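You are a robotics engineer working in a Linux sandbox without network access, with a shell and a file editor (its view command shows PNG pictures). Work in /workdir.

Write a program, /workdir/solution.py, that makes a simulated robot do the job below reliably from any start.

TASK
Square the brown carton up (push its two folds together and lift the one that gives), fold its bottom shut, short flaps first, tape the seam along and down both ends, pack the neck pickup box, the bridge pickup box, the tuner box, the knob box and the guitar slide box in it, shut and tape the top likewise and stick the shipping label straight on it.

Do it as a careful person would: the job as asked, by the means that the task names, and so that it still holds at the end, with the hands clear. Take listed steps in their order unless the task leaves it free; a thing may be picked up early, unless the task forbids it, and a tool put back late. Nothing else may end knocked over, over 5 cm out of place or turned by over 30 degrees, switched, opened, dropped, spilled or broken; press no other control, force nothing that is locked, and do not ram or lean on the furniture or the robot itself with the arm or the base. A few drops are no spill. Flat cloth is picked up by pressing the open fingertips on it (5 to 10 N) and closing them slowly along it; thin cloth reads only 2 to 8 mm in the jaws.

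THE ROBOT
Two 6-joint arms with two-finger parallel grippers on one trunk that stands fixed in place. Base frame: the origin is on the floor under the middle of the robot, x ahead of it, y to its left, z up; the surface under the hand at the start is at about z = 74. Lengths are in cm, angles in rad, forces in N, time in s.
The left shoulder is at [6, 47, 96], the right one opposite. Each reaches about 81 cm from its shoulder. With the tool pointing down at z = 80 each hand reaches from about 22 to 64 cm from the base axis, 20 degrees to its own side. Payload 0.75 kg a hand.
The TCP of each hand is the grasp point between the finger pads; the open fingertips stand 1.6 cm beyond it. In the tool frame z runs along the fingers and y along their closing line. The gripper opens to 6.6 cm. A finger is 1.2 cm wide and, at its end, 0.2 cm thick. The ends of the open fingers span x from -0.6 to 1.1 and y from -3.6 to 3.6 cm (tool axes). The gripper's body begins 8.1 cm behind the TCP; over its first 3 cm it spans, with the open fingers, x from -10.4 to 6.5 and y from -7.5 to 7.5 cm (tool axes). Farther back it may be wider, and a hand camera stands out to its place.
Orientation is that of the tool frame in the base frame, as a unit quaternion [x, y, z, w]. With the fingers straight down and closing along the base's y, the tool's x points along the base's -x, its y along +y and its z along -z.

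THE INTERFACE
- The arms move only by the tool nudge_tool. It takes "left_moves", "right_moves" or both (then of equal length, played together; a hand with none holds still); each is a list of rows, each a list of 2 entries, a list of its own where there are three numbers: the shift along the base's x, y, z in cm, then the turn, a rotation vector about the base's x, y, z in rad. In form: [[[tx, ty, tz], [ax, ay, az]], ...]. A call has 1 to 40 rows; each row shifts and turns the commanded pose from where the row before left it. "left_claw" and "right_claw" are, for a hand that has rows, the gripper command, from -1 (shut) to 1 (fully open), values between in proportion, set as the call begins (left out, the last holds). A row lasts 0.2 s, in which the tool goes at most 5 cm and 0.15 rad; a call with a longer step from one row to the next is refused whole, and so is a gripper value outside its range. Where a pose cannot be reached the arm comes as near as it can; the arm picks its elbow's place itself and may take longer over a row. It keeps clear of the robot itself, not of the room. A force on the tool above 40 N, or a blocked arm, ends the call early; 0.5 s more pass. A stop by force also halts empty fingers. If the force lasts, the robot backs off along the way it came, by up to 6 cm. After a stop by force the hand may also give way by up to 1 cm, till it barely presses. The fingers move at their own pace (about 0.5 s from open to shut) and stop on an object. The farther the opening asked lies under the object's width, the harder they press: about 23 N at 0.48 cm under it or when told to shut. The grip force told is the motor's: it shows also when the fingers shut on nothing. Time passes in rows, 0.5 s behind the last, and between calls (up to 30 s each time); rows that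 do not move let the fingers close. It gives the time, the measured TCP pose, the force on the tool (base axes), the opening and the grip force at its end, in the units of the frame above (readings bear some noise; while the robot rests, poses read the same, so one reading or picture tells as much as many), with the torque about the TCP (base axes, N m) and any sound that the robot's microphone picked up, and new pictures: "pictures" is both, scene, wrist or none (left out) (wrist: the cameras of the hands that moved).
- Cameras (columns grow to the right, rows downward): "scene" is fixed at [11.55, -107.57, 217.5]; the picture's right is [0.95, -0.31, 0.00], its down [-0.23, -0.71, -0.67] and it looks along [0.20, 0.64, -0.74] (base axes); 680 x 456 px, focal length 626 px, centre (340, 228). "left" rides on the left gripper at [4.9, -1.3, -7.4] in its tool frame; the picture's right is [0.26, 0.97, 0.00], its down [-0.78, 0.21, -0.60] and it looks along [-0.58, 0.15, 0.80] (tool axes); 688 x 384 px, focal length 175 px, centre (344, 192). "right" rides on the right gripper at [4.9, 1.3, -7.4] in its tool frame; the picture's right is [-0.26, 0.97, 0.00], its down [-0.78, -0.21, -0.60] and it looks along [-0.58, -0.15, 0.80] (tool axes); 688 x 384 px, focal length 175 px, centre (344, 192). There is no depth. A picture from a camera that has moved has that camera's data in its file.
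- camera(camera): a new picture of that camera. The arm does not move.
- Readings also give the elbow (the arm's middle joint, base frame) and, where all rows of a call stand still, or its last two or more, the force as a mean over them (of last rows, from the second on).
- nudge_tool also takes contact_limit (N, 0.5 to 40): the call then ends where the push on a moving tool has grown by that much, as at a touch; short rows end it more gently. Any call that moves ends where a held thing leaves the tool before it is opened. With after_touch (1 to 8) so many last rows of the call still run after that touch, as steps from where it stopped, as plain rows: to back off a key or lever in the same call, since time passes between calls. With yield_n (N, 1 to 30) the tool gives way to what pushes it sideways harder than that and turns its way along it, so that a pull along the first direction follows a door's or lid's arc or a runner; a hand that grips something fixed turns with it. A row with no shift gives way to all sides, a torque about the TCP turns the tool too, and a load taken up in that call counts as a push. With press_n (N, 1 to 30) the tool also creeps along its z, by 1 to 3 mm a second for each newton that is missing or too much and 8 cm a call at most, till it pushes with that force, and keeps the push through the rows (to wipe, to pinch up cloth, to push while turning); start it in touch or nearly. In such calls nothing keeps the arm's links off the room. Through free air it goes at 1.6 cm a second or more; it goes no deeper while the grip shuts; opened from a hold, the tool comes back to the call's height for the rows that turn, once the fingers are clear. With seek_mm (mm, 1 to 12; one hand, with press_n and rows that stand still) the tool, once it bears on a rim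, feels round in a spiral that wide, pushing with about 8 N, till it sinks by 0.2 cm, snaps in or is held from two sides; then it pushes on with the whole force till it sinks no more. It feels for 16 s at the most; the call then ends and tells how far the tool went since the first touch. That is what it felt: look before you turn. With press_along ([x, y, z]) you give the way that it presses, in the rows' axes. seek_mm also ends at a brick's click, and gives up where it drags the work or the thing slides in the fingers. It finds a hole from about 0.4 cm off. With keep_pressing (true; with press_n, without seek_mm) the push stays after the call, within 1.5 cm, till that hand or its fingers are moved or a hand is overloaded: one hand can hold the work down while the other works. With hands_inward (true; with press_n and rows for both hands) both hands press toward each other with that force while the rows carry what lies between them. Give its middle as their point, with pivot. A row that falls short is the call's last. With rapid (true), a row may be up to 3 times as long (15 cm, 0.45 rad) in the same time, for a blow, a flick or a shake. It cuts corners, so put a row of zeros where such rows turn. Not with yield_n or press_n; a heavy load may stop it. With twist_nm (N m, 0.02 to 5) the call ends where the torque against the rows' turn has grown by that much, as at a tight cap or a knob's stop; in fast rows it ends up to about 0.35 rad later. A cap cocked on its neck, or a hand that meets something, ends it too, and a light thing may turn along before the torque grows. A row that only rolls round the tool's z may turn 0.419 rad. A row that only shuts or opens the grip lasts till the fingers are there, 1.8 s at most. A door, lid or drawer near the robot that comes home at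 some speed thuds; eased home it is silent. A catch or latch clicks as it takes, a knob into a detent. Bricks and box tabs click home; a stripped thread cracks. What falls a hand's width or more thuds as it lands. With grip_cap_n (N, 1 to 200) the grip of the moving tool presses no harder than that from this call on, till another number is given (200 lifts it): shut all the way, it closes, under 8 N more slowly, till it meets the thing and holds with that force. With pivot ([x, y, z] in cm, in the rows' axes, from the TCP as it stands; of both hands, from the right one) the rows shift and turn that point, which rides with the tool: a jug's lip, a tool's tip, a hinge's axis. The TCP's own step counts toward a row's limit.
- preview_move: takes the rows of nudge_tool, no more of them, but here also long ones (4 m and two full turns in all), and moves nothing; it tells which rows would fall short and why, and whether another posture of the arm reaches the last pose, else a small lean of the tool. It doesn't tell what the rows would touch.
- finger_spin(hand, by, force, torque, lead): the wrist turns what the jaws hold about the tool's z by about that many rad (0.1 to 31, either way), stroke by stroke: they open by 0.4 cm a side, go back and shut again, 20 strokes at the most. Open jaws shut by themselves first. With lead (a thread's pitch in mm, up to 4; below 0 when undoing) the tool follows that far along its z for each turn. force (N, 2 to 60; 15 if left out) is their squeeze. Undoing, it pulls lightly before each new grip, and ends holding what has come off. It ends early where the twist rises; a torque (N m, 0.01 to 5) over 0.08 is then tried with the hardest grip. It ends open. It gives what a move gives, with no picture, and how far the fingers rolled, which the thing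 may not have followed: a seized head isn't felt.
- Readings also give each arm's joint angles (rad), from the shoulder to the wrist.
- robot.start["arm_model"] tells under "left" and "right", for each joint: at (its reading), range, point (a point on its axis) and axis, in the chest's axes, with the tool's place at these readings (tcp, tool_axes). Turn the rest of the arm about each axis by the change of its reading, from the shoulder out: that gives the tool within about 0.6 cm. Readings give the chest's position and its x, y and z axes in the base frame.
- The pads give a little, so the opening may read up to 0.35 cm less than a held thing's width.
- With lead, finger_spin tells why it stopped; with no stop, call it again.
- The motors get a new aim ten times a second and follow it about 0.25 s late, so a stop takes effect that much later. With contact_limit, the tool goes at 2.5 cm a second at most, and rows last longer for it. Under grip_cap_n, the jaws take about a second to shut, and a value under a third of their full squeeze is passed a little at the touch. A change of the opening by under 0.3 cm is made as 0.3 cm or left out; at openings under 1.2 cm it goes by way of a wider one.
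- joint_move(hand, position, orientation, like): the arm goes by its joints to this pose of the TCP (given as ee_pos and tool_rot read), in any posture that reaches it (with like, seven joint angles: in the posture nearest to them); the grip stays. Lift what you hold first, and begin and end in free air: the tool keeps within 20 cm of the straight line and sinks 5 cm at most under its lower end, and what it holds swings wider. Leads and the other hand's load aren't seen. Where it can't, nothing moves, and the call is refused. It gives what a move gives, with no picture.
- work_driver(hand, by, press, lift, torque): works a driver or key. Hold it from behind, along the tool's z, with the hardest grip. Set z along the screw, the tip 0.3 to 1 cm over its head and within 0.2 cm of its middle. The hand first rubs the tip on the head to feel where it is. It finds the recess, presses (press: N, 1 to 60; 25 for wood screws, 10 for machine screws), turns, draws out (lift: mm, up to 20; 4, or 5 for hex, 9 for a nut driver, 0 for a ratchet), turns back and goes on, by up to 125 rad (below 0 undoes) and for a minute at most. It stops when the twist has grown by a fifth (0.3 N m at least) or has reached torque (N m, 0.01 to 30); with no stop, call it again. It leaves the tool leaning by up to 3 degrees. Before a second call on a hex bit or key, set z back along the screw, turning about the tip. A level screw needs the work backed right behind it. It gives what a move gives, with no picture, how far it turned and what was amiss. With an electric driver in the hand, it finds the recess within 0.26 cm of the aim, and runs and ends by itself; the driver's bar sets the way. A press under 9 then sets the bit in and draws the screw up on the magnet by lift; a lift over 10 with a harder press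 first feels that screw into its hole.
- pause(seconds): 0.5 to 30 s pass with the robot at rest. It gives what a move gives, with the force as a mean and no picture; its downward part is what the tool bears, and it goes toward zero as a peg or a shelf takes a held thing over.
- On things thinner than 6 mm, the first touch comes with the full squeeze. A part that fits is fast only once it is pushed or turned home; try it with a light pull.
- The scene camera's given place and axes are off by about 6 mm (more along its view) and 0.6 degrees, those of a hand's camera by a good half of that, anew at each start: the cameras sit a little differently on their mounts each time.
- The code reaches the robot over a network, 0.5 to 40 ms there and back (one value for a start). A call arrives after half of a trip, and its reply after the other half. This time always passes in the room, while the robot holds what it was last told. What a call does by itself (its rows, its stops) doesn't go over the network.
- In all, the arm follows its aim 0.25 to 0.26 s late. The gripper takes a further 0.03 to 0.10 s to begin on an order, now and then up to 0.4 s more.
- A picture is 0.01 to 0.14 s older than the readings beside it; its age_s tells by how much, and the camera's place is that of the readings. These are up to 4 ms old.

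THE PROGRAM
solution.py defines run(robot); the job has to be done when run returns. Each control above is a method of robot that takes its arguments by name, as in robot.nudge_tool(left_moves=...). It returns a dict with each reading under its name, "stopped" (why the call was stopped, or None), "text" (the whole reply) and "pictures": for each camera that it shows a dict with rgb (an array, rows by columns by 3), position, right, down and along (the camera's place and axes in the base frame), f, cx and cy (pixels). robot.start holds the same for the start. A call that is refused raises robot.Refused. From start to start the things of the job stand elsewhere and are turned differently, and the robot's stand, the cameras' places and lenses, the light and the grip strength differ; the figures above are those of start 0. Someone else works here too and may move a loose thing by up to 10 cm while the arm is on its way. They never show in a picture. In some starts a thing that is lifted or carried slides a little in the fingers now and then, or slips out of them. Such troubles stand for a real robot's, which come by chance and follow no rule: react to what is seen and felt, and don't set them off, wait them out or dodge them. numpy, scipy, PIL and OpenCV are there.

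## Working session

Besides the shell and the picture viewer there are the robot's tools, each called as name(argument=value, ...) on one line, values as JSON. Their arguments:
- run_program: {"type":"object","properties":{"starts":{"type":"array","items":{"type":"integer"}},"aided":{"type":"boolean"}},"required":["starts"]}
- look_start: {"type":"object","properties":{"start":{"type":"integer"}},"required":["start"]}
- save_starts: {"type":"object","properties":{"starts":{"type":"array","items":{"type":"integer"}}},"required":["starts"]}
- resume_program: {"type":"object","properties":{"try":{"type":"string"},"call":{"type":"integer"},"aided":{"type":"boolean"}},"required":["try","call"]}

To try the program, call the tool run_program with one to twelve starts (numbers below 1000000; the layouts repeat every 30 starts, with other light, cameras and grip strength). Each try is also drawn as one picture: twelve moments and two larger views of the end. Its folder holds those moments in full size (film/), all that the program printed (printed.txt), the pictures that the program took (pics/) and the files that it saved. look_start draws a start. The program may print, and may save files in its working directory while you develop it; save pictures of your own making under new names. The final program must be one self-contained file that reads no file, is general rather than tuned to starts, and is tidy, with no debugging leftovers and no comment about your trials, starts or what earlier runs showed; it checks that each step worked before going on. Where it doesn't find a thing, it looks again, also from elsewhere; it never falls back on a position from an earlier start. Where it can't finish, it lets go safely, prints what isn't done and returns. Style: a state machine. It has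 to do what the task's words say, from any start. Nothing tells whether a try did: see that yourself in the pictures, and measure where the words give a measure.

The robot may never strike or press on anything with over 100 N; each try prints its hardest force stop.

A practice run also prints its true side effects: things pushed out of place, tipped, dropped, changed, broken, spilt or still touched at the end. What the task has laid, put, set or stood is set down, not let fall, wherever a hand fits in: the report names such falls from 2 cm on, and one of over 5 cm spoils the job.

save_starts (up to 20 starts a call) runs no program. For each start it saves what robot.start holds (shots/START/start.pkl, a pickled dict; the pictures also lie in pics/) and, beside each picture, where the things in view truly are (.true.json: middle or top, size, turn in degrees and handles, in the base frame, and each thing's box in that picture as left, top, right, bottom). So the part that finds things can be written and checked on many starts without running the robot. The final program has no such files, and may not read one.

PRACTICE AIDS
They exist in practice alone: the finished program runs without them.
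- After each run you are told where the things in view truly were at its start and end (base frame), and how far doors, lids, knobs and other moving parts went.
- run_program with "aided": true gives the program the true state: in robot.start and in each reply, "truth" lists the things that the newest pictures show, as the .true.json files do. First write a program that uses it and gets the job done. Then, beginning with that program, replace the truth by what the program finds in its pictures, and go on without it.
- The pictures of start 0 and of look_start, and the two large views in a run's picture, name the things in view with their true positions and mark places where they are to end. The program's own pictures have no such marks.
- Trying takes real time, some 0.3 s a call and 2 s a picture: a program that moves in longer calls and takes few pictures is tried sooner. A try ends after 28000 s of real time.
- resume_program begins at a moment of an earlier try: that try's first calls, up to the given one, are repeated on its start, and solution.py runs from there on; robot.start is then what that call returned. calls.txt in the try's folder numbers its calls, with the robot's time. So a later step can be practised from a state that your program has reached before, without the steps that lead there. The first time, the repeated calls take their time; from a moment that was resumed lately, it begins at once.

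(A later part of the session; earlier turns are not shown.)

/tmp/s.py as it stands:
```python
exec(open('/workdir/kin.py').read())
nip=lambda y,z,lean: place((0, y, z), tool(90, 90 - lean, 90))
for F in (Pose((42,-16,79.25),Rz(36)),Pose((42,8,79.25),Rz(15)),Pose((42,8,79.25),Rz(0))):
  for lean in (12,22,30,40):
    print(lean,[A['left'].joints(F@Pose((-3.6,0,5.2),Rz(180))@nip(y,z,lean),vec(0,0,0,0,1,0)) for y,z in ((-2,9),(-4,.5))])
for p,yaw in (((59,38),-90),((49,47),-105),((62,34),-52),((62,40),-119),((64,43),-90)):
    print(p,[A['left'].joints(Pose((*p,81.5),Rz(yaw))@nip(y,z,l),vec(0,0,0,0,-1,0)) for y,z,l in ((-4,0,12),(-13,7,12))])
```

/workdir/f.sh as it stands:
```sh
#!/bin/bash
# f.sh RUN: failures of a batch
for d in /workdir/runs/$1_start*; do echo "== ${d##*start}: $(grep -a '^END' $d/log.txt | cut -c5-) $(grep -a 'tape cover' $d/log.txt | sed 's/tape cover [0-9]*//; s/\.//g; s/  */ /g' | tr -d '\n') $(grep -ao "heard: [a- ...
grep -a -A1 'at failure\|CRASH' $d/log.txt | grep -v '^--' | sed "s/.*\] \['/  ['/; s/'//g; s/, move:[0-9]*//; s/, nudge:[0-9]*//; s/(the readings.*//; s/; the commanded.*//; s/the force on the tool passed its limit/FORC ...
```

run_program(starts=[61,62,74,75,59,57,43,40,37,33,47,48], aided=true)

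```text
start 61: the program ran to its end; ended at 1002 s after 622 calls; force stops 0; side effects: none; picture: runs/112_start61/film.png
truly, at the start (base frame, cm): brown carton middle [43.7, 11.4, 74.2], turned -73.0 degrees; neck pickup box middle [33.9, 31.5, 75.8], turned 42.0 degrees; brown carton inside top [39.5, 10.1, 82.3], turned -73.0 degrees; bridge pickup box middle [39.8, 53.3, 75.8], turned -81.0 degrees; tuner box middle [36.8, 42.4, 75.7], turned -30.0 degrees; knob box middle [47.2, 43.5, 75.3], turned 78.0 degrees; guitar slide box middle [45.6, -43.9, 75.5], turned 171.0 degrees; shipping label middle [57.5, 40.7, 81.5], turned -111.0 degrees; brown carton front bottom flap middle [35.0, 8.8, 74.2], turned to 0.0 degrees (shut 90.0, open 0.0); brown carton back bottom flap middle [39.6, -6.5, 75.1], turned to 0.0 degrees (shut 90.0, open 0.0); brown carton left bottom flap middle [34.5, 11.8, 74.8], turned to 0.0 degrees (shut 90.0, open 0.0); brown carton back wall middle [48.4, -3.9, 75.1], turned to 178.0 degrees (shut 90.0, open 0.0); brown carton left wall middle [42.9, 14.3, 74.8], turned to 2.0 degrees (shut 90.0, open 0.0); brown carton left top flap middle [51.2, 16.8, 74.8], turned to 0.0 degrees (shut 90.0, open 0.0); brown carton front top flap middle [52.5, 14.1, 74.2], turned to 0.0 degrees (shut 90.0, open 0.0); brown carton back top flap middle [57.1, -1.2, 75.1], turned to 0.0 degrees (shut 90.0, open 0.0)
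truly, at the end (base frame, cm): brown carton middle [49.8, 0.8, 79.2], turned -68.0 degrees; shipping label middle [38.5, -3.4, 84.5], turned -159.0 degrees; label feeder middle [59.9, 39.8, 77.7], turned -111.0 degrees; brown carton left wall middle [38.1, 8.1, 79.2], turned to 89.9 degrees (shut 90.0, open 0.0); brown carton left top flap middle [39.6, 4.3, 83.9], turned to 89.8 degrees (shut 90.0, open 0.0); brown carton front top flap middle [46.0, -0.7, 84.3], turned to 90.1 degrees (shut 90.0, open 0.0); brown carton back top flap middle [38.4, -3.8, 84.3], turned to 90.0 degrees (shut 90.0, open 0.0)
truly, parts that move: brown carton front bottom flap turns from 90 (shut) to 0 (open) degrees: 0 at the start, -0.1 to 90.3 on the way, 90 at the end; brown carton back bottom flap turns from 90 (shut) to 0 (open) degrees: 0 at the start, 0 to 90.3 on the way, 90 at the end; brown carton left bottom flap turns from 90 (shut) to 0 (open) degrees: 0 at the start, -23 to 110.9 on the way, 89.7 at the end; brown carton back wall turns from 90 (shut) to 0 (open) degrees: 178 at the start, 45 to 178 on the way, 90.2 at the end; brown carton left wall turns from 90 (shut) to 0 (open) degrees: 2 at the start, 2 to 90.7 on the way, 89.9 at the end; brown carton left top flap turns from 90 (shut) to 0 (open) degrees: 0 at the start, -73.8 to 107.7 on the way, 89.8 at the end; brown carton front top flap turns from 90 (shut) to 0 (open) degrees: 0 at the start, -97.5 to 90.3 on the way, 90.1 at the end; brown carton back top flap turns from 90 (shut) to 0 (open) degrees: 0 at the start, -98.4 to 90.3 on the way, 90 at the end
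END done {'pack_boxes': 0}

start 62: the program ran to its end; ended at 1210 s after 737 calls; force stops 0; side effects: none; picture: runs/112_start62/film.png
truly, at the start (base frame, cm): brown carton middle [44.4, 13.1, 74.2], turned -84.0 degrees; neck pickup box middle [37.1, 33.0, 75.8], turned -85.0 degrees; brown carton inside top [39.9, 12.6, 82.3], turned -84.0 degrees; bridge pickup box middle [49.2, 33.8, 75.8], turned -98.0 degrees; tuner box middle [45.9, 44.4, 75.7], turned 156.0 degrees; knob box middle [54.4, 53.0, 75.3], turned 88.0 degrees; guitar slide box middle [44.0, -39.5, 75.5], turned -18.0 degrees; shipping label middle [59.9, 38.0, 81.5], turned -86.0 degrees; brown carton back bottom flap middle [37.0, -3.7, 75.1], turned to 0.0 degrees (shut 90.0, open 0.0); brown carton front bottom flap middle [35.3, 12.2, 74.2], turned to 0.0 degrees (shut 90.0, open 0.0); brown carton left bottom flap middle [35.4, 15.2, 74.8], turned to 0.0 degrees (shut 90.0, open 0.0); brown carton back wall middle [46.0, -2.8, 75.1], turned to 178.0 degrees (shut 90.0, open 0.0); brown carton left wall middle [44.1, 16.1, 74.8], turned to 2.0 degrees (shut 90.0, open 0.0); label feeder middle [62.5, 38.1, 77.7], turned -86.0 degrees; brown carton back top flap middle [55.1, -1.8, 75.1], turned to 0.0 degrees (shut 90.0, open 0.0); brown carton front top flap middle [53.5, 14.1, 74.2], turned to 0.0 degrees (shut 90.0, open 0.0)
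truly, at the end (base frame, cm): shipping label middle [38.6, -1.4, 84.6], turned -160.0 degrees; brown carton left wall middle [38.3, 9.5, 79.2], turned to 89.7 degrees (shut 90.0, open 0.0); brown carton left top flap middle [39.8, 5.8, 83.9], turned to 89.8 degrees (shut 90.0, open 0.0); label feeder middle [62.5, 38.1, 77.7], turned -86.0 degrees; brown carton front top flap middle [46.2, 0.6, 84.3], turned to 90.1 degrees (shut 90.0, open 0.0); brown carton back top flap middle [38.5, -2.4, 84.3], turned to 90.0 degrees (shut 90.0, open 0.0)
truly, parts that move: brown carton back bottom flap turns from 90 (shut) to 0 (open) degrees: 0 at the start, 0 to 90.3 on the way, 90 at the end; brown carton front bottom flap turns from 90 (shut) to 0 (open) degrees: 0 at the start, -0.1 to 90.3 on the way, 90 at the end; brown carton left bottom flap turns from 90 (shut) to 0 (open) degrees: 0 at the start, -24.5 to 108.7 on the way, 89.7 at the end; brown carton back wall turns from 90 (shut) to 0 (open) degrees: 178 at the start, 45 to 178 on the way, 90.3 at the end; brown carton left wall turns from 90 (shut) to 0 (open) degrees: 2 at the start, 2 to 90.9 on the way, 89.7 at the end; brown carton back top flap turns from 90 (shut) to 0 (open) degrees: 0 at the start, -94 to 90.3 on the way, 90 at the end; brown carton front top flap turns from 90 (shut) to 0 (open) degrees: 0 at the start, -97.2 to 90.3 on the way, 90.1 at the end; brown carton left top flap turns from 90 (shut) to 0 (open) degrees: 0 at the start, -70.9 to 106 on the way, 89.8 at the end
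tape_bottom: the tape does not cover the seam and both ends
tape_bottom: stopped in row 6 (right hand): the held thing left the tool; the commanded pose is now the measured one
END done {'tape_bottom': 2, 'pack_boxes': 0}

start 74: the program ran to its end; ended at 1015 s after 638 calls; force stops 0; side effects: none; picture: runs/112_start74/film.png
truly, at the start (base frame, cm): neck pickup box middle [31.8, 43.4, 75.8], turned 170.0 degrees; brown carton inside top [39.3, 19.0, 82.3], turned -90.0 degrees; bridge pickup box middle [44.5, 40.9, 75.8], turned 154.0 degrees; tuner box middle [30.4, 53.4, 75.7], turned -125.0 degrees; knob box middle [60.1, 31.7, 75.3], turned -90.0 degrees; guitar slide box middle [35.6, -31.2, 75.5], turned -26.0 degrees; shipping label middle [54.3, 43.0, 81.5], turned -90.0 degrees; brown carton back bottom flap middle [34.7, 3.0, 75.1], turned to 0.0 degrees (shut 90.0, open 0.0); brown carton right bottom flap middle [35.1, 0.0, 74.5], turned to -0.0 degrees (shut 90.0, open 0.0); brown carton back wall middle [43.8, 3.0, 75.1], turned to 178.0 degrees (shut 90.0, open 0.0); brown carton right wall middle [43.8, 0.0, 74.5], turned to 2.0 degrees (shut 90.0, open 0.0); brown carton front bottom flap middle [34.7, 19.0, 74.2], turned to 0.0 degrees (shut 90.0, open 0.0); brown carton left bottom flap middle [35.1, 22.0, 74.8], turned to 0.0 degrees (shut 90.0, open 0.0); brown carton back top flap middle [52.9, 3.0, 75.1], turned to 0.0 degrees (shut 90.0, open 0.0); brown carton right top flap middle [52.5, 0.0, 74.5], turned to -0.0 degrees (shut 90.0, open 0.0); brown carton left wall middle [43.8, 22.0, 74.8], turned to 2.0 degrees (shut 90.0, open 0.0)
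truly, at the end (base frame, cm): brown carton middle [49.5, 8.4, 79.2], turned -67.0 degrees; shipping label middle [38.7, 4.2, 84.5], turned -159.0 degrees; brown carton left top flap middle [39.2, 11.8, 83.9], turned to 89.8 degrees (shut 90.0, open 0.0); brown carton left wall middle [37.6, 15.6, 79.2], turned to 89.7 degrees (shut 90.0, open 0.0); label feeder middle [56.9, 43.0, 77.7], turned -90.0 degrees; brown carton front top flap middle [45.7, 6.9, 84.3], turned to 90.0 degrees (shut 90.0, open 0.0); brown carton back top flap middle [38.2, 3.6, 84.3], turned to 90.0 degrees (shut 90.0, open 0.0); brown carton back wall middle [34.4, 2.1, 79.2], turned to 90.3 degrees (shut 90.0, open 0.0); brown carton right top flap middle [44.7, -1.3, 83.9], turned to 89.8 degrees (shut 90.0, open 0.0)
truly, parts that move: brown carton back bottom flap turns from 90 (shut) to 0 (open) degrees: 0 at the start, 0 to 90.3 on the way, 90 at the end; brown carton right bottom flap turns from 90 (shut) to 0 (open) degrees: -0 at the start, -22.6 to 107.8 on the way, 89.7 at the end; brown carton back wall turns from 90 (shut) to 0 (open) degrees: 178 at the start, 45 to 178 on the way, 90.3 at the end; brown carton right wall turns from 90 (shut) to 0 (open) degrees: 2 at the start, 2 to 135 on the way, 89.7 at the end; brown carton front bottom flap turns from 90 (shut) to 0 (open) degrees: 0 at the start, -0.1 to 90.3 on the way, 90 at the end; brown carton left bottom flap turns from 90 (shut) to 0 (open) degrees: 0 at the start, -23.5 to 108 on the way, 89.7 at the end; brown carton back top flap turns from 90 (shut) to 0 (open) degrees: 0 at the start, -96.1 to 90.3 on the way, 90 at the end; brown carton right top flap turns from 90 (shut) to 0 (open) degrees: -0 at the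 start, -76.2 to 101.8 on the way, 89.8 at the end
END done {'pack_boxes': 0}

start 75: the program ran to its end; ended at 1210 s after 751 calls; force stops 1, the hardest at 40 N; side effects: none; picture: runs/112_start75/film.png
truly, at the start (base frame, cm): brown carton middle [43.2, 8.9, 74.2], turned -78.0 degrees; neck pickup box middle [34.9, 30.2, 75.8], turned -80.0 degrees; brown carton inside top [38.9, 8.0, 82.3], turned -78.0 degrees; bridge pickup box middle [45.3, 34.0, 75.8], turned -90.0 degrees; tuner box middle [53.3, 53.9, 75.7], turned 165.0 degrees; knob box middle [47.7, 44.8, 75.3], turned -101.0 degrees; guitar slide box middle [57.9, -41.3, 75.5], turned 153.0 degrees; shipping label middle [61.2, 36.4, 81.5], turned -70.0 degrees; label feeder middle [63.7, 37.3, 77.7], turned -70.0 degrees; brown carton back bottom flap middle [37.6, -8.6, 75.1], turned to 0.0 degrees (shut 90.0, open 0.0); brown carton front bottom flap middle [34.3, 7.0, 74.2], turned to 0.0 degrees (shut 90.0, open 0.0); brown carton left bottom flap middle [34.1, 10.0, 74.8], turned to 0.0 degrees (shut 90.0, open 0.0); brown carton right bottom flap middle [38.6, -11.5, 74.5], turned to -0.0 degrees (shut 90.0, open 0.0); brown carton left top flap middle [51.2, 13.6, 74.8], turned to 0.0 degrees (shut 90.0, open 0.0); brown carton left wall middle [42.6, 11.8, 74.8], turned to 2.0 degrees (shut 90.0, open 0.0); brown carton back wall middle [46.5, -6.8, 75.1], turned to 178.0 degrees (shut 90.0, open 0.0)
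truly, at the end (base frame, cm): shipping label middle [39.5, 0.3, 84.5], turned -160.0 degrees; brown carton left top flap middle [40.2, 7.8, 83.9], turned to 89.8 degrees (shut 90.0, open 0.0); brown carton left wall middle [38.8, 11.6, 79.2], turned to 89.6 degrees (shut 90.0, open 0.0); label feeder middle [63.7, 37.3, 77.7], turned -70.0 degrees; brown carton front top flap middle [46.5, 2.6, 84.3], turned to 90.1 degrees (shut 90.0, open 0.0); brown carton back top flap middle [38.8, -0.3, 84.3], turned to 90.0 degrees (shut 90.0, open 0.0); brown carton back wall middle [35.0, -1.7, 79.2], turned to 90.4 degrees (shut 90.0, open 0.0)
truly, parts that move: brown carton back bottom flap turns from 90 (shut) to 0 (open) degrees: 0 at the start, 0 to 90.3 on the way, 90 at the end; brown carton front bottom flap turns from 90 (shut) to 0 (open) degrees: 0 at the start, -4.2 to 90.3 on the way, 90 at the end; brown carton left bottom flap turns from 90 (shut) to 0 (open) degrees: 0 at the start, -21.5 to 107.9 on the way, 89.7 at the end; brown carton right bottom flap turns from 90 (shut) to 0 (open) degrees: -0 at the start, -21.9 to 107.2 on the way, 89.7 at the end; brown carton left top flap turns from 90 (shut) to 0 (open) degrees: 0 at the start, -72.7 to 104.8 on the way, 89.8 at the end; brown carton left wall turns from 90 (shut) to 0 (open) degrees: 2 at the start, 2 to 90.9 on the way, 89.6 at the end; brown carton back wall turns from 90 (shut) to 0 (open) degrees: 178 at the start, 45 to 178 on the way, 90.4 at the end; brown carton right wall turns from 90 (shut) to 0 (open) degrees: 2 at the start, 2 to 135 on the way, 89.6 at the end
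square_up: the fold did not give
square_up: the fold did not give
tape_top: stopped in row 6 (left hand): the force on the tool passed its limit at 40 N (the readings are from after the stop); the commanded pose is now the measured one
END done {'square_up': 2, 'pack_boxes': 0, 'tape_top': 1}

start 59: the program ran to its end; ended at 997 s after 621 calls; force stops 0; side effects: none; picture: runs/112_start59/film.png
truly, at the start (base frame, cm): brown carton middle [48.8, 14.0, 74.2], turned -90.0 degrees; neck pickup box middle [36.8, 34.0, 75.8], turned -90.0 degrees; brown carton inside top [44.3, 14.0, 82.3], turned -90.0 degrees; bridge pickup box middle [67.3, 27.5, 75.8], turned 180.0 degrees; tuner box middle [38.9, 50.2, 75.7], turned -179.0 degrees; knob box middle [51.9, 53.0, 75.3], turned -15.0 degrees; guitar slide box middle [53.2, -39.3, 75.5], turned -28.0 degrees; shipping label middle [59.3, 38.0, 81.5], turned -90.0 degrees; brown carton back bottom flap middle [39.7, -2.0, 75.1], turned to 0.0 degrees (shut 90.0, open 0.0); label feeder middle [61.9, 38.0, 77.7], turned -90.0 degrees; brown carton front bottom flap middle [39.7, 14.0, 74.2], turned to 0.0 degrees (shut 90.0, open 0.0); brown carton back wall middle [48.8, -2.0, 75.1], turned to 178.0 degrees (shut 90.0, open 0.0); brown carton left bottom flap middle [40.1, 17.0, 74.8], turned to 0.0 degrees (shut 90.0, open 0.0); brown carton left wall middle [48.8, 17.0, 74.8], turned to 2.0 degrees (shut 90.0, open 0.0); brown carton left top flap middle [57.5, 17.0, 74.8], turned to 0.0 degrees (shut 90.0, open 0.0); brown carton back top flap middle [57.9, -2.0, 75.1], turned to 0.0 degrees (shut 90.0, open 0.0)
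truly, at the end (base frame, cm): shipping label middle [38.9, -1.4, 84.5], turned -160.0 degrees; brown carton left wall middle [38.4, 10.2, 79.2], turned to 89.7 degrees (shut 90.0, open 0.0); brown carton left top flap middle [39.9, 6.5, 83.9], turned to 89.8 degrees (shut 90.0, open 0.0); label feeder middle [61.9, 38.0, 77.7], turned -90.0 degrees; brown carton front top flap middle [46.3, 1.4, 84.3], turned to 90.0 degrees (shut 90.0, open 0.0); brown carton back top flap middle [38.7, -1.7, 84.3], turned to 90.0 degrees (shut 90.0, open 0.0)
truly, parts that move: brown carton back bottom flap turns from 90 (shut) to 0 (open) degrees: 0 at the start, 0 to 90.3 on the way, 90 at the end; brown carton front bottom flap turns from 90 (shut) to 0 (open) degrees: 0 at the start, -0.1 to 90.3 on the way, 90 at the end; brown carton back wall turns from 90 (shut) to 0 (open) degrees: 178 at the start, 45 to 178 on the way, 90.3 at the end; brown carton left bottom flap turns from 90 (shut) to 0 (open) degrees: 0 at the start, -23.2 to 111.8 on the way, 89.7 at the end; brown carton left wall turns from 90 (shut) to 0 (open) degrees: 2 at the start, 2 to 91.3 on the way, 89.7 at the end; brown carton left top flap turns from 90 (shut) to 0 (open) degrees: 0 at the start, -72.7 to 105.8 on the way, 89.8 at the end; brown carton back top flap turns from 90 (shut) to 0 (open) degrees: 0 at the start, -90.6 to 90.3 on the way, 90 at the end; brown carton right bottom flap turns from 90 (shut) to 0 (open) degrees: -0 at the start, -22.4 to 105.5 on the way, 89.7 at the end
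END done {'pack_boxes': 0}

start 57: the program ran to its end; ended at 1021 s after 610 calls; force stops 0; side effects: none; picture: runs/112_start57/film.png
truly, at the start (base frame, cm): neck pickup box middle [40.5, 34.8, 75.8], turned 169.0 degrees; brown carton inside top [49.3, 19.0, 82.3], turned -90.0 degrees; bridge pickup box middle [42.3, 53.6, 75.8], turned -56.0 degrees; tuner box middle [55.9, 59.8, 75.7], turned 168.0 degrees; knob box middle [55.4, 38.9, 75.3], turned -163.0 degrees; guitar slide box middle [55.8, -34.4, 75.5], turned -177.0 degrees; shipping label middle [64.3, 43.0, 81.5], turned -90.0 degrees; brown carton back bottom flap middle [44.7, 3.0, 75.1], turned to 0.0 degrees (shut 90.0, open 0.0); brown carton front bottom flap middle [44.7, 19.0, 74.2], turned to 0.0 degrees (shut 90.0, open 0.0); brown carton back wall middle [53.8, 3.0, 75.1], turned to 178.0 degrees (shut 90.0, open 0.0); brown carton left bottom flap middle [45.1, 22.0, 74.8], turned to 0.0 degrees (shut 90.0, open 0.0); brown carton left wall middle [53.8, 22.0, 74.8], turned to 2.0 degrees (shut 90.0, open 0.0); brown carton back top flap middle [62.9, 3.0, 75.1], turned to 0.0 degrees (shut 90.0, open 0.0); red tape gun middle [56.2, -19.3, 76.9], turned 5.0 degrees; brown carton front top flap middle [62.9, 19.0, 74.2], turned to 0.0 degrees (shut 90.0, open 0.0); brown carton left top flap middle [62.5, 22.0, 74.8], turned to 0.0 degrees (shut 90.0, open 0.0)
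truly, at the end (base frame, cm): brown carton middle [50.3, 7.8, 79.2], turned -71.0 degrees; shipping label middle [39.2, 4.3, 84.5], turned -162.0 degrees; brown carton left top flap middle [40.4, 11.8, 83.9], turned to 89.8 degrees (shut 90.0, open 0.0); brown carton left wall middle [39.0, 15.6, 79.2], turned to 88.7 degrees (shut 90.0, open 0.0); brown carton front top flap middle [46.4, 6.5, 84.3], turned to 90.0 degrees (shut 90.0, open 0.0); brown carton back top flap middle [38.7, 3.5, 84.3], turned to 90.0 degrees (shut 90.0, open 0.0); brown carton back wall middle [34.9, 2.2, 79.2], turned to 91.3 degrees (shut 90.0, open 0.0); label feeder middle [66.9, 43.0, 77.7], turned -90.0 degrees; brown carton right top flap middle [44.8, -1.8, 83.9], turned to 89.8 degrees (shut 90.0, open 0.0)
truly, parts that move: brown carton back bottom flap turns from 90 (shut) to 0 (open) degrees: 0 at the start, 0 to 90.3 on the way, 90 at the end; brown carton front bottom flap turns from 90 (shut) to 0 (open) degrees: 0 at the start, -0.1 to 90.3 on the way, 90 at the end; brown carton back wall turns from 90 (shut) to 0 (open) degrees: 178 at the start, 45 to 178 on the way, 91.3 at the end; brown carton left bottom flap turns from 90 (shut) to 0 (open) degrees: 0 at the start, -22.6 to 108.4 on the way, 89.7 at the end; brown carton left wall turns from 90 (shut) to 0 (open) degrees: 2 at the start, 2 to 90.8 on the way, 88.7 at the end; brown carton back top flap turns from 90 (shut) to 0 (open) degrees: 0 at the start, -91.8 to 90.3 on the way, 90 at the end; brown carton front top flap turns from 90 (shut) to 0 (open) degrees: 0 at the start, -99.4 to 90.3 on the way, 90 at the end; brown carton left top flap turns from 90 (shut) to 0 (open) degrees: 0 at the start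, -74.9 to 107.8 on the way, 89.8 at the end
END done {'pack_boxes': 0}

start 43: the program ran to its end; ended at 1098 s after 673 calls; force stops 0; side effects: none; picture: runs/112_start43/film.png
truly, at the start (base frame, cm): brown carton middle [39.8, 12.2, 74.2], turned -68.0 degrees; neck pickup box middle [36.7, 33.6, 75.8], turned 142.0 degrees; brown carton inside top [35.7, 10.6, 82.3], turned -68.0 degrees; bridge pickup box middle [64.9, 24.3, 75.8], turned -85.0 degrees; tuner box middle [44.2, 49.3, 75.7], turned -145.0 degrees; knob box middle [31.8, 54.3, 75.3], turned -176.0 degrees; guitar slide box middle [62.1, -40.9, 75.5], turned 134.0 degrees; shipping label middle [55.0, 39.7, 81.5], turned -83.0 degrees; brown carton front bottom flap middle [31.4, 8.8, 74.2], turned to 0.0 degrees (shut 90.0, open 0.0); brown carton back bottom flap middle [37.4, -6.0, 75.1], turned to 0.0 degrees (shut 90.0, open 0.0); brown carton left bottom flap middle [30.6, 11.8, 74.8], turned to 0.0 degrees (shut 90.0, open 0.0); brown carton back wall middle [45.9, -2.6, 75.1], turned to 178.0 degrees (shut 90.0, open 0.0); brown carton left wall middle [38.7, 15.0, 74.8], turned to 2.0 degrees (shut 90.0, open 0.0); brown carton left top flap middle [46.8, 18.3, 74.8], turned to 0.0 degrees (shut 90.0, open 0.0); brown carton front top flap middle [48.3, 15.7, 74.2], turned to 0.0 degrees (shut 90.0, open 0.0); brown carton back top flap middle [54.3, 0.9, 75.1], turned to 0.0 degrees (shut 90.0, open 0.0)
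truly, at the end (base frame, cm): brown carton middle [50.0, -0.3, 79.2], turned -68.0 degrees; shipping label middle [38.9, -4.3, 84.5], turned -158.0 degrees; label feeder middle [57.6, 40.0, 77.7], turned -83.0 degrees; brown carton left wall middle [38.3, 7.0, 79.2], turned to 89.6 degrees (shut 90.0, open 0.0); brown carton left top flap middle [39.8, 3.2, 83.9], turned to 89.8 degrees (shut 90.0, open 0.0); brown carton front top flap middle [46.2, -1.8, 84.3], turned to 90.1 degrees (shut 90.0, open 0.0); brown carton back top flap middle [38.6, -5.0, 84.3], turned to 90.0 degrees (shut 90.0, open 0.0)
truly, parts that move: brown carton front bottom flap turns from 90 (shut) to 0 (open) degrees: 0 at the start, -0.1 to 90.3 on the way, 90 at the end; brown carton back bottom flap turns from 90 (shut) to 0 (open) degrees: 0 at the start, 0 to 90.3 on the way, 90 at the end; brown carton left bottom flap turns from 90 (shut) to 0 (open) degrees: 0 at the start, -22.4 to 105.7 on the way, 89.7 at the end; brown carton back wall turns from 90 (shut) to 0 (open) degrees: 178 at the start, 45 to 178 on the way, 90.4 at the end; brown carton left wall turns from 90 (shut) to 0 (open) degrees: 2 at the start, 2 to 91.6 on the way, 89.6 at the end; brown carton left top flap turns from 90 (shut) to 0 (open) degrees: 0 at the start, -73.5 to 102.9 on the way, 89.8 at the end; brown carton front top flap turns from 90 (shut) to 0 (open) degrees: 0 at the start, -95.3 to 90.3 on the way, 90.1 at the end; brown carton back top flap turns from 90 (shut) to 0 (open) degrees: 0 at the start, -96.9 to 90.3 on the way, 90 at the end
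tape_bottom: stopped in row 6 (right hand): the held thing left the tool; the commanded pose is now the measured one
END done {'tape_bottom': 1, 'pack_boxes': 0}

start 40: the program ran to its end; ended at 141 s after 106 calls; force stops 3, the hardest at 42 N; side effects: ship bridge is still touched; picture: runs/112_start40/film.png
truly, at the start (base frame, cm): brown carton middle [43.8, 14.0, 74.2], turned -90.0 degrees; neck pickup box middle [29.9, 37.0, 75.8], turned -114.0 degrees; brown carton inside top [39.3, 14.0, 82.3], turned -90.0 degrees; bridge pickup box middle [61.4, 14.9, 75.8], turned -90.0 degrees; tuner box middle [39.9, 54.3, 75.7], turned 133.0 degrees; knob box middle [29.7, 52.6, 75.3], turned 87.0 degrees; guitar slide box middle [43.3, -41.9, 75.5], turned -77.0 degrees; shipping label middle [54.3, 38.0, 81.5], turned -90.0 degrees; brown carton back bottom flap middle [34.7, -2.0, 75.1], turned to 0.0 degrees (shut 90.0, open 0.0); brown carton right bottom flap middle [35.1, -5.0, 74.5], turned to -0.0 degrees (shut 90.0, open 0.0); brown carton front bottom flap middle [34.7, 14.0, 74.2], turned to 0.0 degrees (shut 90.0, open 0.0); brown carton left bottom flap middle [35.1, 17.0, 74.8], turned to 0.0 degrees (shut 90.0, open 0.0); brown carton back wall middle [43.8, -2.0, 75.1], turned to 178.0 degrees (shut 90.0, open 0.0); brown carton right wall middle [43.8, -5.0, 74.5], turned to 2.0 degrees (shut 90.0, open 0.0); brown carton left wall middle [43.8, 17.0, 74.8], turned to 2.0 degrees (shut 90.0, open 0.0); brown carton back top flap middle [52.9, -2.0, 75.1], turned to 0.0 degrees (shut 90.0, open 0.0)
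truly, at the end (base frame, cm): brown carton middle [43.5, 17.0, 74.2], turned -90.0 degrees; neck pickup box middle [29.9, 37.0, 75.8], turned -114.0 degrees; brown carton inside top [39.0, 17.0, 82.3], turned -90.0 degrees; bridge pickup box middle [41.5, 32.3, 75.8], turned -24.0 degrees; tuner box middle [39.9, 54.3, 75.7], turned 133.0 degrees; knob box middle [29.7, 52.6, 75.3], turned 87.0 degrees; guitar slide box middle [43.3, -41.9, 75.5], turned -77.0 degrees; shipping label middle [54.3, 38.0, 81.5], turned -90.0 degrees; brown carton left bottom flap middle [34.7, 20.0, 74.8], turned to 0.0 degrees (shut 90.0, open 0.0); brown carton left wall middle [43.4, 20.1, 74.8], turned to 2.0 degrees (shut 90.0, open 0.0); brown carton back bottom flap middle [34.4, 1.0, 75.1], turned to 0.0 degrees (shut 90.0, open 0.0); brown carton back wall middle [43.5, 1.1, 75.1], turned to 178.0 degrees (shut 90.0, open 0.0); brown carton front bottom flap middle [34.3, 17.0, 74.2], turned to 0.0 degrees (shut 90.0, open 0.0); brown carton left top flap middle [52.2, 20.1, 74.8], turned to 0.4 degrees (shut 90.0, open 0.0); brown carton back top flap middle [52.7, 1.1, 75.1], turned to 0.0 degrees (shut 90.0, open 0.0); brown carton front top flap middle [52.6, 17.1, 74.2], turned to 0.0 degrees (shut 90.0, open 0.0)
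truly, parts that move: brown carton back bottom flap turns from 90 (shut) to 0 (open) degrees: 0 at the start, 0 to 0 on the way, 0 at the end; brown carton right bottom flap turns from 90 (shut) to 0 (open) degrees: -0 at the start, -0 to -0 on the way, -0 at the end; brown carton front bottom flap turns from 90 (shut) to 0 (open) degrees: 0 at the start, 0 to 0 on the way, 0 at the end; brown carton left bottom flap turns from 90 (shut) to 0 (open) degrees: 0 at the start, 0 to 0 on the way, 0 at the end; brown carton back wall turns from 90 (shut) to 0 (open) degrees: 178 at the start, 178 to 178 on the way, 178 at the end; brown carton right wall turns from 90 (shut) to 0 (open) degrees: 2 at the start, 2 to 2 on the way, 2 at the end; brown carton left wall turns from 90 (shut) to 0 (open) degrees: 2 at the start, 2 to 2 on the way, 2 at the end; brown carton back top flap turns from 90 (shut) to 0 (open) degrees: 0 at the start, 0 to 0 on the way, 0 at the end
bring_to_bench: the flat carton did not come to the bench
bring_to_bench: stopped in row 1 (left hand): the force on the tool passed its limit at 42 N (the readings are from after the stop); the commanded pose is now the measured one
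bring_to_bench: stopped in row 1 (left hand): the force on the tool passed its limit at 40 N (the readings are from after the stop); the commanded pose is now the measured one
END bring_to_bench {'bring_to_bench': 3}

start 37: the program ran to its end; ended at 1045 s after 639 calls; force stops 1, the hardest at 40 N; side effects: none; picture: runs/112_start37/film.png
truly, at the start (base frame, cm): brown carton middle [48.8, 14.0, 74.2], turned -90.0 degrees; neck pickup box middle [34.3, 33.8, 75.8], turned -113.0 degrees; brown carton inside top [44.3, 14.0, 82.3], turned -90.0 degrees; bridge pickup box middle [49.5, 39.4, 75.8], turned 130.0 degrees; tuner box middle [37.9, 51.3, 75.7], turned 65.0 degrees; knob box middle [52.6, 52.6, 75.3], turned -135.0 degrees; guitar slide box middle [56.0, -43.1, 75.5], turned 74.0 degrees; shipping label middle [59.3, 38.0, 81.5], turned -90.0 degrees; brown carton back bottom flap middle [39.7, -2.0, 75.1], turned to 0.0 degrees (shut 90.0, open 0.0); brown carton back wall middle [48.8, -2.0, 75.1], turned to 178.0 degrees (shut 90.0, open 0.0); brown carton front bottom flap middle [39.7, 14.0, 74.2], turned to 0.0 degrees (shut 90.0, open 0.0); brown carton left bottom flap middle [40.1, 17.0, 74.8], turned to 0.0 degrees (shut 90.0, open 0.0); label feeder middle [61.9, 38.0, 77.7], turned -90.0 degrees; brown carton left wall middle [48.8, 17.0, 74.8], turned to 2.0 degrees (shut 90.0, open 0.0); brown carton back top flap middle [57.9, -2.0, 75.1], turned to 0.0 degrees (shut 90.0, open 0.0); red tape gun middle [51.2, -24.3, 76.9], turned 5.0 degrees
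truly, at the end (base frame, cm): brown carton middle [50.1, 3.4, 79.2], turned -67.0 degrees; shipping label middle [39.0, -0.8, 84.5], turned -158.0 degrees; brown carton left wall middle [38.2, 10.6, 79.2], turned to 89.7 degrees (shut 90.0, open 0.0); brown carton left top flap middle [39.8, 6.8, 83.9], turned to 89.7 degrees (shut 90.0, open 0.0); label feeder middle [61.9, 38.0, 77.7], turned -90.0 degrees; brown carton front top flap middle [46.3, 1.9, 84.3], turned to 90.0 degrees (shut 90.0, open 0.0); brown carton back top flap middle [38.7, -1.3, 84.3], turned to 90.0 degrees (shut 90.0, open 0.0)
truly, parts that move: brown carton back bottom flap turns from 90 (shut) to 0 (open) degrees: 0 at the start, 0 to 90.3 on the way, 90 at the end; brown carton back wall turns from 90 (shut) to 0 (open) degrees: 178 at the start, 45 to 178 on the way, 90.3 at the end; brown carton front bottom flap turns from 90 (shut) to 0 (open) degrees: 0 at the start, -0.1 to 90.3 on the way, 90 at the end; brown carton left bottom flap turns from 90 (shut) to 0 (open) degrees: 0 at the start, -21.3 to 107.7 on the way, 89.7 at the end; brown carton left wall turns from 90 (shut) to 0 (open) degrees: 2 at the start, 2 to 90.9 on the way, 89.7 at the end; brown carton back top flap turns from 90 (shut) to 0 (open) degrees: 0 at the start, -90.4 to 90.3 on the way, 90 at the end; brown carton left top flap turns from 90 (shut) to 0 (open) degrees: 0 at the start, -73.8 to 104.5 on the way, 89.7 at the end; brown carton right bottom flap turns from 90 (shut) to 0 (open) degrees: -0 at the start, -20.5 to 107.4 on the way, 89.7 at the end
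put_label: stopped in row 6 (left hand): the force on the tool passed its limit at 40 N (the readings are from after the stop); the commanded pose is now the measured one
END done {'pack_boxes': 0, 'put_label': 1}

start 33: the program ran to its end; ended at 987 s after 653 calls; force stops 0; side effects: ship label is still touched; picture: runs/112_start33/film.png
truly, at the start (base frame, cm): brown carton middle [43.2, 10.2, 74.2], turned -77.0 degrees; neck pickup box middle [36.5, 30.8, 75.8], turned 98.0 degrees; brown carton inside top [38.8, 9.2, 82.3], turned -77.0 degrees; bridge pickup box middle [51.2, 33.0, 75.8], turned -96.0 degrees; tuner box middle [40.3, 42.0, 75.7], turned 13.0 degrees; knob box middle [44.1, 52.0, 75.3], turned 49.0 degrees; guitar slide box middle [44.0, -39.5, 75.5], turned 65.0 degrees; shipping label middle [61.5, 40.8, 81.5], turned -79.0 degrees; brown carton back bottom flap middle [37.9, -7.4, 75.1], turned to 0.0 degrees (shut 90.0, open 0.0); brown carton right bottom flap middle [38.9, -10.3, 74.5], turned to -0.0 degrees (shut 90.0, open 0.0); brown carton back wall middle [46.8, -5.4, 75.1], turned to 178.0 degrees (shut 90.0, open 0.0); brown carton front bottom flap middle [34.3, 8.1, 74.2], turned to 0.0 degrees (shut 90.0, open 0.0); brown carton left bottom flap middle [34.0, 11.2, 74.8], turned to 0.0 degrees (shut 90.0, open 0.0); brown carton right wall middle [47.4, -8.4, 74.5], turned to 2.0 degrees (shut 90.0, open 0.0); label feeder middle [64.1, 41.3, 77.7], turned -79.0 degrees; brown carton left wall middle [42.5, 13.1, 74.8], turned to 2.0 degrees (shut 90.0, open 0.0)
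truly, at the end (base frame, cm): shipping label middle [35.5, 33.7, 97.9], turned -62.0 degrees; brown carton right top flap middle [45.2, -2.3, 83.9], turned to 89.9 degrees (shut 90.0, open 0.0); brown carton right wall middle [46.6, -6.1, 79.2], turned to 89.6 degrees (shut 90.0, open 0.0); brown carton left top flap middle [40.4, 11.1, 83.9], turned to 89.9 degrees (shut 90.0, open 0.0); brown carton left wall middle [39.0, 14.9, 79.2], turned to 89.6 degrees (shut 90.0, open 0.0); brown carton back top flap middle [38.9, 3.0, 84.3], turned to 90.0 degrees (shut 90.0, open 0.0); brown carton front top flap middle [46.7, 5.9, 84.3], turned to 90.2 degrees (shut 90.0, open 0.0); brown carton back wall middle [35.1, 1.6, 79.2], turned to 90.4 degrees (shut 90.0, open 0.0); label feeder middle [64.1, 41.3, 77.7], turned -79.0 degrees
truly, parts that move: brown carton back bottom flap turns from 90 (shut) to 0 (open) degrees: 0 at the start, 0 to 90.3 on the way, 90 at the end; brown carton right bottom flap turns from 90 (shut) to 0 (open) degrees: -0 at the start, -19.8 to 105.2 on the way, 89.7 at the end; brown carton back wall turns from 90 (shut) to 0 (open) degrees: 178 at the start, 45 to 178 on the way, 90.4 at the end; brown carton front bottom flap turns from 90 (shut) to 0 (open) degrees: 0 at the start, -0.1 to 90.3 on the way, 90 at the end; brown carton left bottom flap turns from 90 (shut) to 0 (open) degrees: 0 at the start, -25.1 to 102.3 on the way, 89.7 at the end; brown carton right wall turns from 90 (shut) to 0 (open) degrees: 2 at the start, 2 to 135 on the way, 89.6 at the end; brown carton left wall turns from 90 (shut) to 0 (open) degrees: 2 at the start, 2 to 135 on the way, 89.6 at the end; brown carton left top flap turns from 90 (shut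) to 0 (open) degrees: 0 at the start, -72.5 to 100.1 on the way, 89.9 at the end
put_label: the carton is not to be seen
put_label: the shipping label is not to be found
put_label: the shipping label is not to be found
END put_label {'pack_boxes': 0, 'put_label': 3}

start 47: the program ran to its end; ended at 1216 s after 745 calls; force stops 3, the hardest at 40 N; side effects: none; picture: runs/112_start47/film.png
truly, at the start (base frame, cm): brown carton middle [48.8, 14.0, 74.2], turned -90.0 degrees; neck pickup box middle [43.6, 42.7, 75.8], turned 17.0 degrees; brown carton inside top [44.3, 14.0, 82.3], turned -90.0 degrees; bridge pickup box middle [49.1, 30.2, 75.8], turned 143.0 degrees; tuner box middle [33.8, 45.6, 75.7], turned -81.0 degrees; knob box middle [57.1, 50.9, 75.3], turned 168.0 degrees; guitar slide box middle [45.1, -36.7, 75.5], turned -4.0 degrees; shipping label middle [59.3, 38.0, 81.5], turned -90.0 degrees; label feeder middle [61.9, 38.0, 77.7], turned -90.0 degrees; brown carton left bottom flap middle [40.1, 17.0, 74.8], turned to 0.0 degrees (shut 90.0, open 0.0); brown carton back bottom flap middle [39.7, -2.0, 75.1], turned to 0.0 degrees (shut 90.0, open 0.0); brown carton left wall middle [48.8, 17.0, 74.8], turned to 2.0 degrees (shut 90.0, open 0.0); brown carton right bottom flap middle [40.1, -5.0, 74.5], turned to -0.0 degrees (shut 90.0, open 0.0); brown carton front bottom flap middle [39.7, 14.0, 74.2], turned to 0.0 degrees (shut 90.0, open 0.0); brown carton left top flap middle [57.5, 17.0, 74.8], turned to 0.0 degrees (shut 90.0, open 0.0); brown carton back wall middle [48.8, -2.0, 75.1], turned to 178.0 degrees (shut 90.0, open 0.0)
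truly, at the end (base frame, cm): brown carton middle [50.0, 2.8, 79.2], turned -70.0 degrees; shipping label middle [38.6, -0.9, 84.5], turned -161.0 degrees; brown carton left wall middle [38.5, 10.5, 79.2], turned to 89.8 degrees (shut 90.0, open 0.0); brown carton left top flap middle [39.9, 6.7, 83.9], turned to 89.7 degrees (shut 90.0, open 0.0); label feeder middle [61.9, 38.0, 77.7], turned -90.0 degrees; brown carton front top flap middle [46.2, 1.4, 84.3], turned to 90.0 degrees (shut 90.0, open 0.0); brown carton back top flap middle [38.5, -1.5, 84.3], turned to 90.0 degrees (shut 90.0, open 0.0)
truly, parts that move: brown carton left bottom flap turns from 90 (shut) to 0 (open) degrees: 0 at the start, -23.3 to 108.6 on the way, 89.7 at the end; brown carton back bottom flap turns from 90 (shut) to 0 (open) degrees: 0 at the start, 0 to 90.3 on the way, 90 at the end; brown carton left wall turns from 90 (shut) to 0 (open) degrees: 2 at the start, 2 to 90.8 on the way, 89.8 at the end; brown carton right bottom flap turns from 90 (shut) to 0 (open) degrees: -0 at the start, -22 to 105.1 on the way, 89.7 at the end; brown carton front bottom flap turns from 90 (shut) to 0 (open) degrees: 0 at the start, -0.1 to 90.3 on the way, 90 at the end; brown carton left top flap turns from 90 (shut) to 0 (open) degrees: 0 at the start, -75 to 104.2 on the way, 89.7 at the end; brown carton back wall turns from 90 (shut) to 0 (open) degrees: 178 at the start, 45 to 178 on the way, 90.2 at the end; brown carton right wall turns from 90 (shut) to 0 (open) degrees: 2 at the start, 2 to 135 on the way, 89.8 at the end
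tape_top: stopped in row 4 (right hand): the force on the tool passed its limit at 40 N (the readings are from after the stop); the commanded pose is now the measured one
put_label: stopped in row 2 (left hand): the force on the tool passed its limit at 40 N (the readings are from after the stop); the commanded pose is now the measured one
put_label: stopped in row 6 (left hand): the force on the tool passed its limit at 40 N (the readings are from after the stop); the commanded pose is now the measured one
END done {'pack_boxes': 0, 'tape_top': 1, 'put_label': 2}

start 48: the program ran to its end; ended at 887 s after 518 calls; force stops 0; side effects: none; picture: runs/112_start48/film.png
truly, at the start (base frame, cm): brown carton middle [48.8, 14.4, 74.2], turned -82.0 degrees; neck pickup box middle [31.6, 34.0, 75.8], turned 65.0 degrees; brown carton inside top [44.3, 13.8, 82.3], turned -82.0 degrees; bridge pickup box middle [41.6, 34.0, 75.8], turned 115.0 degrees; tuner box middle [49.7, 49.3, 75.7], turned 25.0 degrees; knob box middle [31.2, 49.7, 75.3], turned -127.0 degrees; guitar slide box middle [34.6, -42.4, 75.5], turned 142.0 degrees; shipping label middle [56.4, 36.4, 81.5], turned -93.0 degrees; label feeder middle [59.0, 36.3, 77.7], turned -93.0 degrees; brown carton left bottom flap middle [39.7, 16.2, 74.8], turned to 0.0 degrees (shut 90.0, open 0.0); brown carton left wall middle [48.4, 17.4, 74.8], turned to 2.0 degrees (shut 90.0, open 0.0); red tape gun middle [49.6, -19.4, 76.9], turned 4.0 degrees
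truly, at the end (base frame, cm): brown carton middle [35.6, -22.4, 87.1], turned -53.0 degrees; neck pickup box middle [31.6, 34.0, 75.8], turned 65.0 degrees; brown carton inside top [42.2, -17.6, 91.6], turned -53.0 degrees; bridge pickup box middle [40.1, 41.9, 75.8], turned 163.0 degrees; tuner box middle [49.7, 49.3, 75.7], turned 25.0 degrees; knob box middle [31.2, 49.7, 75.3], turned -127.0 degrees; guitar slide box middle [34.6, -42.4, 75.5], turned 142.0 degrees; shipping label middle [56.4, 36.4, 81.5], turned -93.0 degrees; brown carton right bottom flap middle [46.5, -23.3, 91.8], turned to 90.0 degrees (shut 90.0, open 0.0); brown carton left bottom flap middle [38.0, -11.9, 91.8], turned to 90.0 degrees (shut 90.0, open 0.0); brown carton left wall middle [35.6, -8.6, 87.1], turned to 89.6 degrees (shut 90.0, open 0.0); brown carton right wall middle [48.9, -26.6, 87.1], turned to 89.6 degrees (shut 90.0, open 0.0); brown carton back bottom flap middle [45.5, -15.2, 92.2], turned to 90.3 degrees (shut 90.0, open 0.0); brown carton front bottom flap middle [38.9, -20.0, 92.2], turned to 90.2 degrees (shut 90.0, open 0.0); brown carton left top flap middle [35.6, -8.6, 78.4], turned to 0.0 degrees (shut 90.0, open 0.0); brown carton back wall middle [48.8, -12.8, 87.1], turned to 90.4 degrees (shut 90.0, open 0.0)
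truly, parts that move: brown carton left bottom flap turns from 90 (shut) to 0 (open) degrees: 0 at the start, -21.4 to 104 on the way, 90 at the end; brown carton left wall turns from 90 (shut) to 0 (open) degrees: 2 at the start, 2 to 90.8 on the way, 89.6 at the end; brown carton back bottom flap turns from 90 (shut) to 0 (open) degrees: 0 at the start, 0 to 90.3 on the way, 90.3 at the end; brown carton front bottom flap turns from 90 (shut) to 0 (open) degrees: 0 at the start, -0.1 to 90.3 on the way, 90.2 at the end; brown carton back wall turns from 90 (shut) to 0 (open) degrees: 178 at the start, 45 to 178 on the way, 90.4 at the end; brown carton left top flap turns from 90 (shut) to 0 (open) degrees: 0 at the start, 0 to 0 on the way, 0 at the end; brown carton front top flap turns from 90 (shut) to 0 (open) degrees: 0 at the start, -2.1 to 0.8 on the way, 0.8 at the end; brown carton back top flap turns from 90 (shut) to 0 (open) degrees: 0 at the start, -1.6 to 2.2 on the way, 0.4 at the end
tape_bottom: the tape does not cover the seam and both ends
tape_bottom: the tape does not cover the seam and both ends
tape_bottom: the tape does not cover the seam and both ends
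END tape_bottom {'tape_bottom': 3}
```

```bash
cd /workdir && cp solution.py runs/sol112.py; ./f.sh 112; python3 fin.py 112
```

```text
== 33: put_label 986.7 cpu 54 {'pack_boxes': 0, 'put_label': 3}  [100 100 100] [100 100 100] RSrSRSrrS
  [put_label:1954, stick_label:1752, see_carton:1086] the carton is not to be seen
  [put_label:1954, peel_label:1735, find:1039] the shipping label is not to be found
  [put_label:1954, peel_label:1735, find:1039] the shipping label is not to be found
  [put_label:1954, peel_label:1735, find:1039] the shipping label is not to be found 
== 37: done 1044.9 cpu 47 {'pack_boxes': 0, 'put_label': 1}  [100 100 100] [100 100 100] RSrSRSrrS
  [put_label:1952, shift:1538, close_in:1525] row 6 (left hand): FORCE at 40 N 
== 40: bring_to_bench 141.2 cpu 10 {'bring_to_bench': 3}  
  [bring_to_bench:1865] the flat carton did not come to the bench
  [bring_to_bench:1862, carry_flat:1288] row 1 (left hand): FORCE at 42 N
  [bring_to_bench:1862, carry_flat:1288] row 1 (left hand): FORCE at 40 N
  [bring_to_bench:1862, carry_flat:1287, close_on:1045, <lambda>:1286, travel:388] row 22 (left hand): FORCE at 40 N 
== 43: done 1098.4 cpu 48 {'tape_bottom': 1, 'pack_boxes': 0}  [100 100 100] [100 100 100] RSrSRSrS
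  [tape_bottom:1915, tape_seam:1660, run_tape:1608] row 6 (right hand): the held thing left the tool 
== 47: done 1216.2 cpu 46 {'pack_boxes': 0, 'tape_top': 1, 'put_label': 2}  [100 100 100] [100 100 100] RSrSRSrSRSrS
  [tape_top:1945, state:2070, tape_bottom:1915, tape_seam:1661, stow_gun:1649] row 4 (right hand): FORCE at 40 N
  [put_label:1952, shift:1540] row 2 (left hand): FORCE at 40 N
  [put_label:1952, shift:1538, close_in:1525] row 6 (left hand): FORCE at 40 N 
== 48: tape_bottom 887.3 cpu 29 {'tape_bottom': 3}  [100 0 100] [100 0 100] [100 0 100] [100 0 100] RSrrSRSRSRS
  [tape_bottom:1917] the tape does not cover the seam and both ends
  [tape_bottom:1917] the tape does not cover the seam and both ends
  [tape_bottom:1917] the tape does not cover the seam and both ends
  [tape_bottom:1917] the tape does not cover the seam and both ends 
== 57: done 1021.5 cpu 48 {'pack_boxes': 0}  [100 100 100] [100 100 100] RSRSrrS
== 59: done 996.8 cpu 41 {'pack_boxes': 0}  [100 100 100] [100 100 100] RSRSrrS
== 61: done 1002.3 cpu 43 {'pack_boxes': 0}  [100 100 100] [100 100 100] RSrSRSrrS
== 62: done 1209.6 cpu 53 {'tape_bottom': 2, 'pack_boxes': 0}  [100 0 100] [100 100 100] [100 100 100] RSRSrSRSrS
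  [tape_bottom:1917] the tape does not cover the seam and both ends
  [tape_bottom:1915, tape_seam:1659, take_gun:1135] row 6 (right hand): the held thing left the tool 
== 74: done 1014.6 cpu 41 {'pack_boxes': 0}  [100 100 100] [100 100 100] RSRSrS
== 75: done 1209.7 cpu 54 {'square_up': 2, 'pack_boxes': 0, 'tape_top': 1}  [100 100 100] [100 100 100] RSRSrS
  [square_up:1875] the fold did not give
  [square_up:1875] the fold did not give
  [tape_top:1945, state:2070, tape_bottom:1914, shift:1538, close_in:1525] row 6 (left hand): FORCE at 40 N 
37 label [-3.7 0.4 5.3] -1 t0 gun 0.3 1
43 label [-3.6 0.4 5.3] 0 t0 gun 0.3 0
47 label [-3.8 0.5 5.3] -1 t0 gun 0.9 0
57 label [-3.4 0.4 5.3] -1 t0 gun 0.4 -1
59 label [-3.8 0.2 5.3] -2 t0 gun 0.8 0
61 label [-3.9 0.3 5.3] -1 t0 gun 0.6 -1
62 label [-3.7 0.9 5.4] -1 t0 gun 0.4 0
74 label [-3.4 0.3 5.3] -2 t0 gun 0.8 0
75 label [-3.3 0.3 5.3] -0 t0 gun 0.4 0
```

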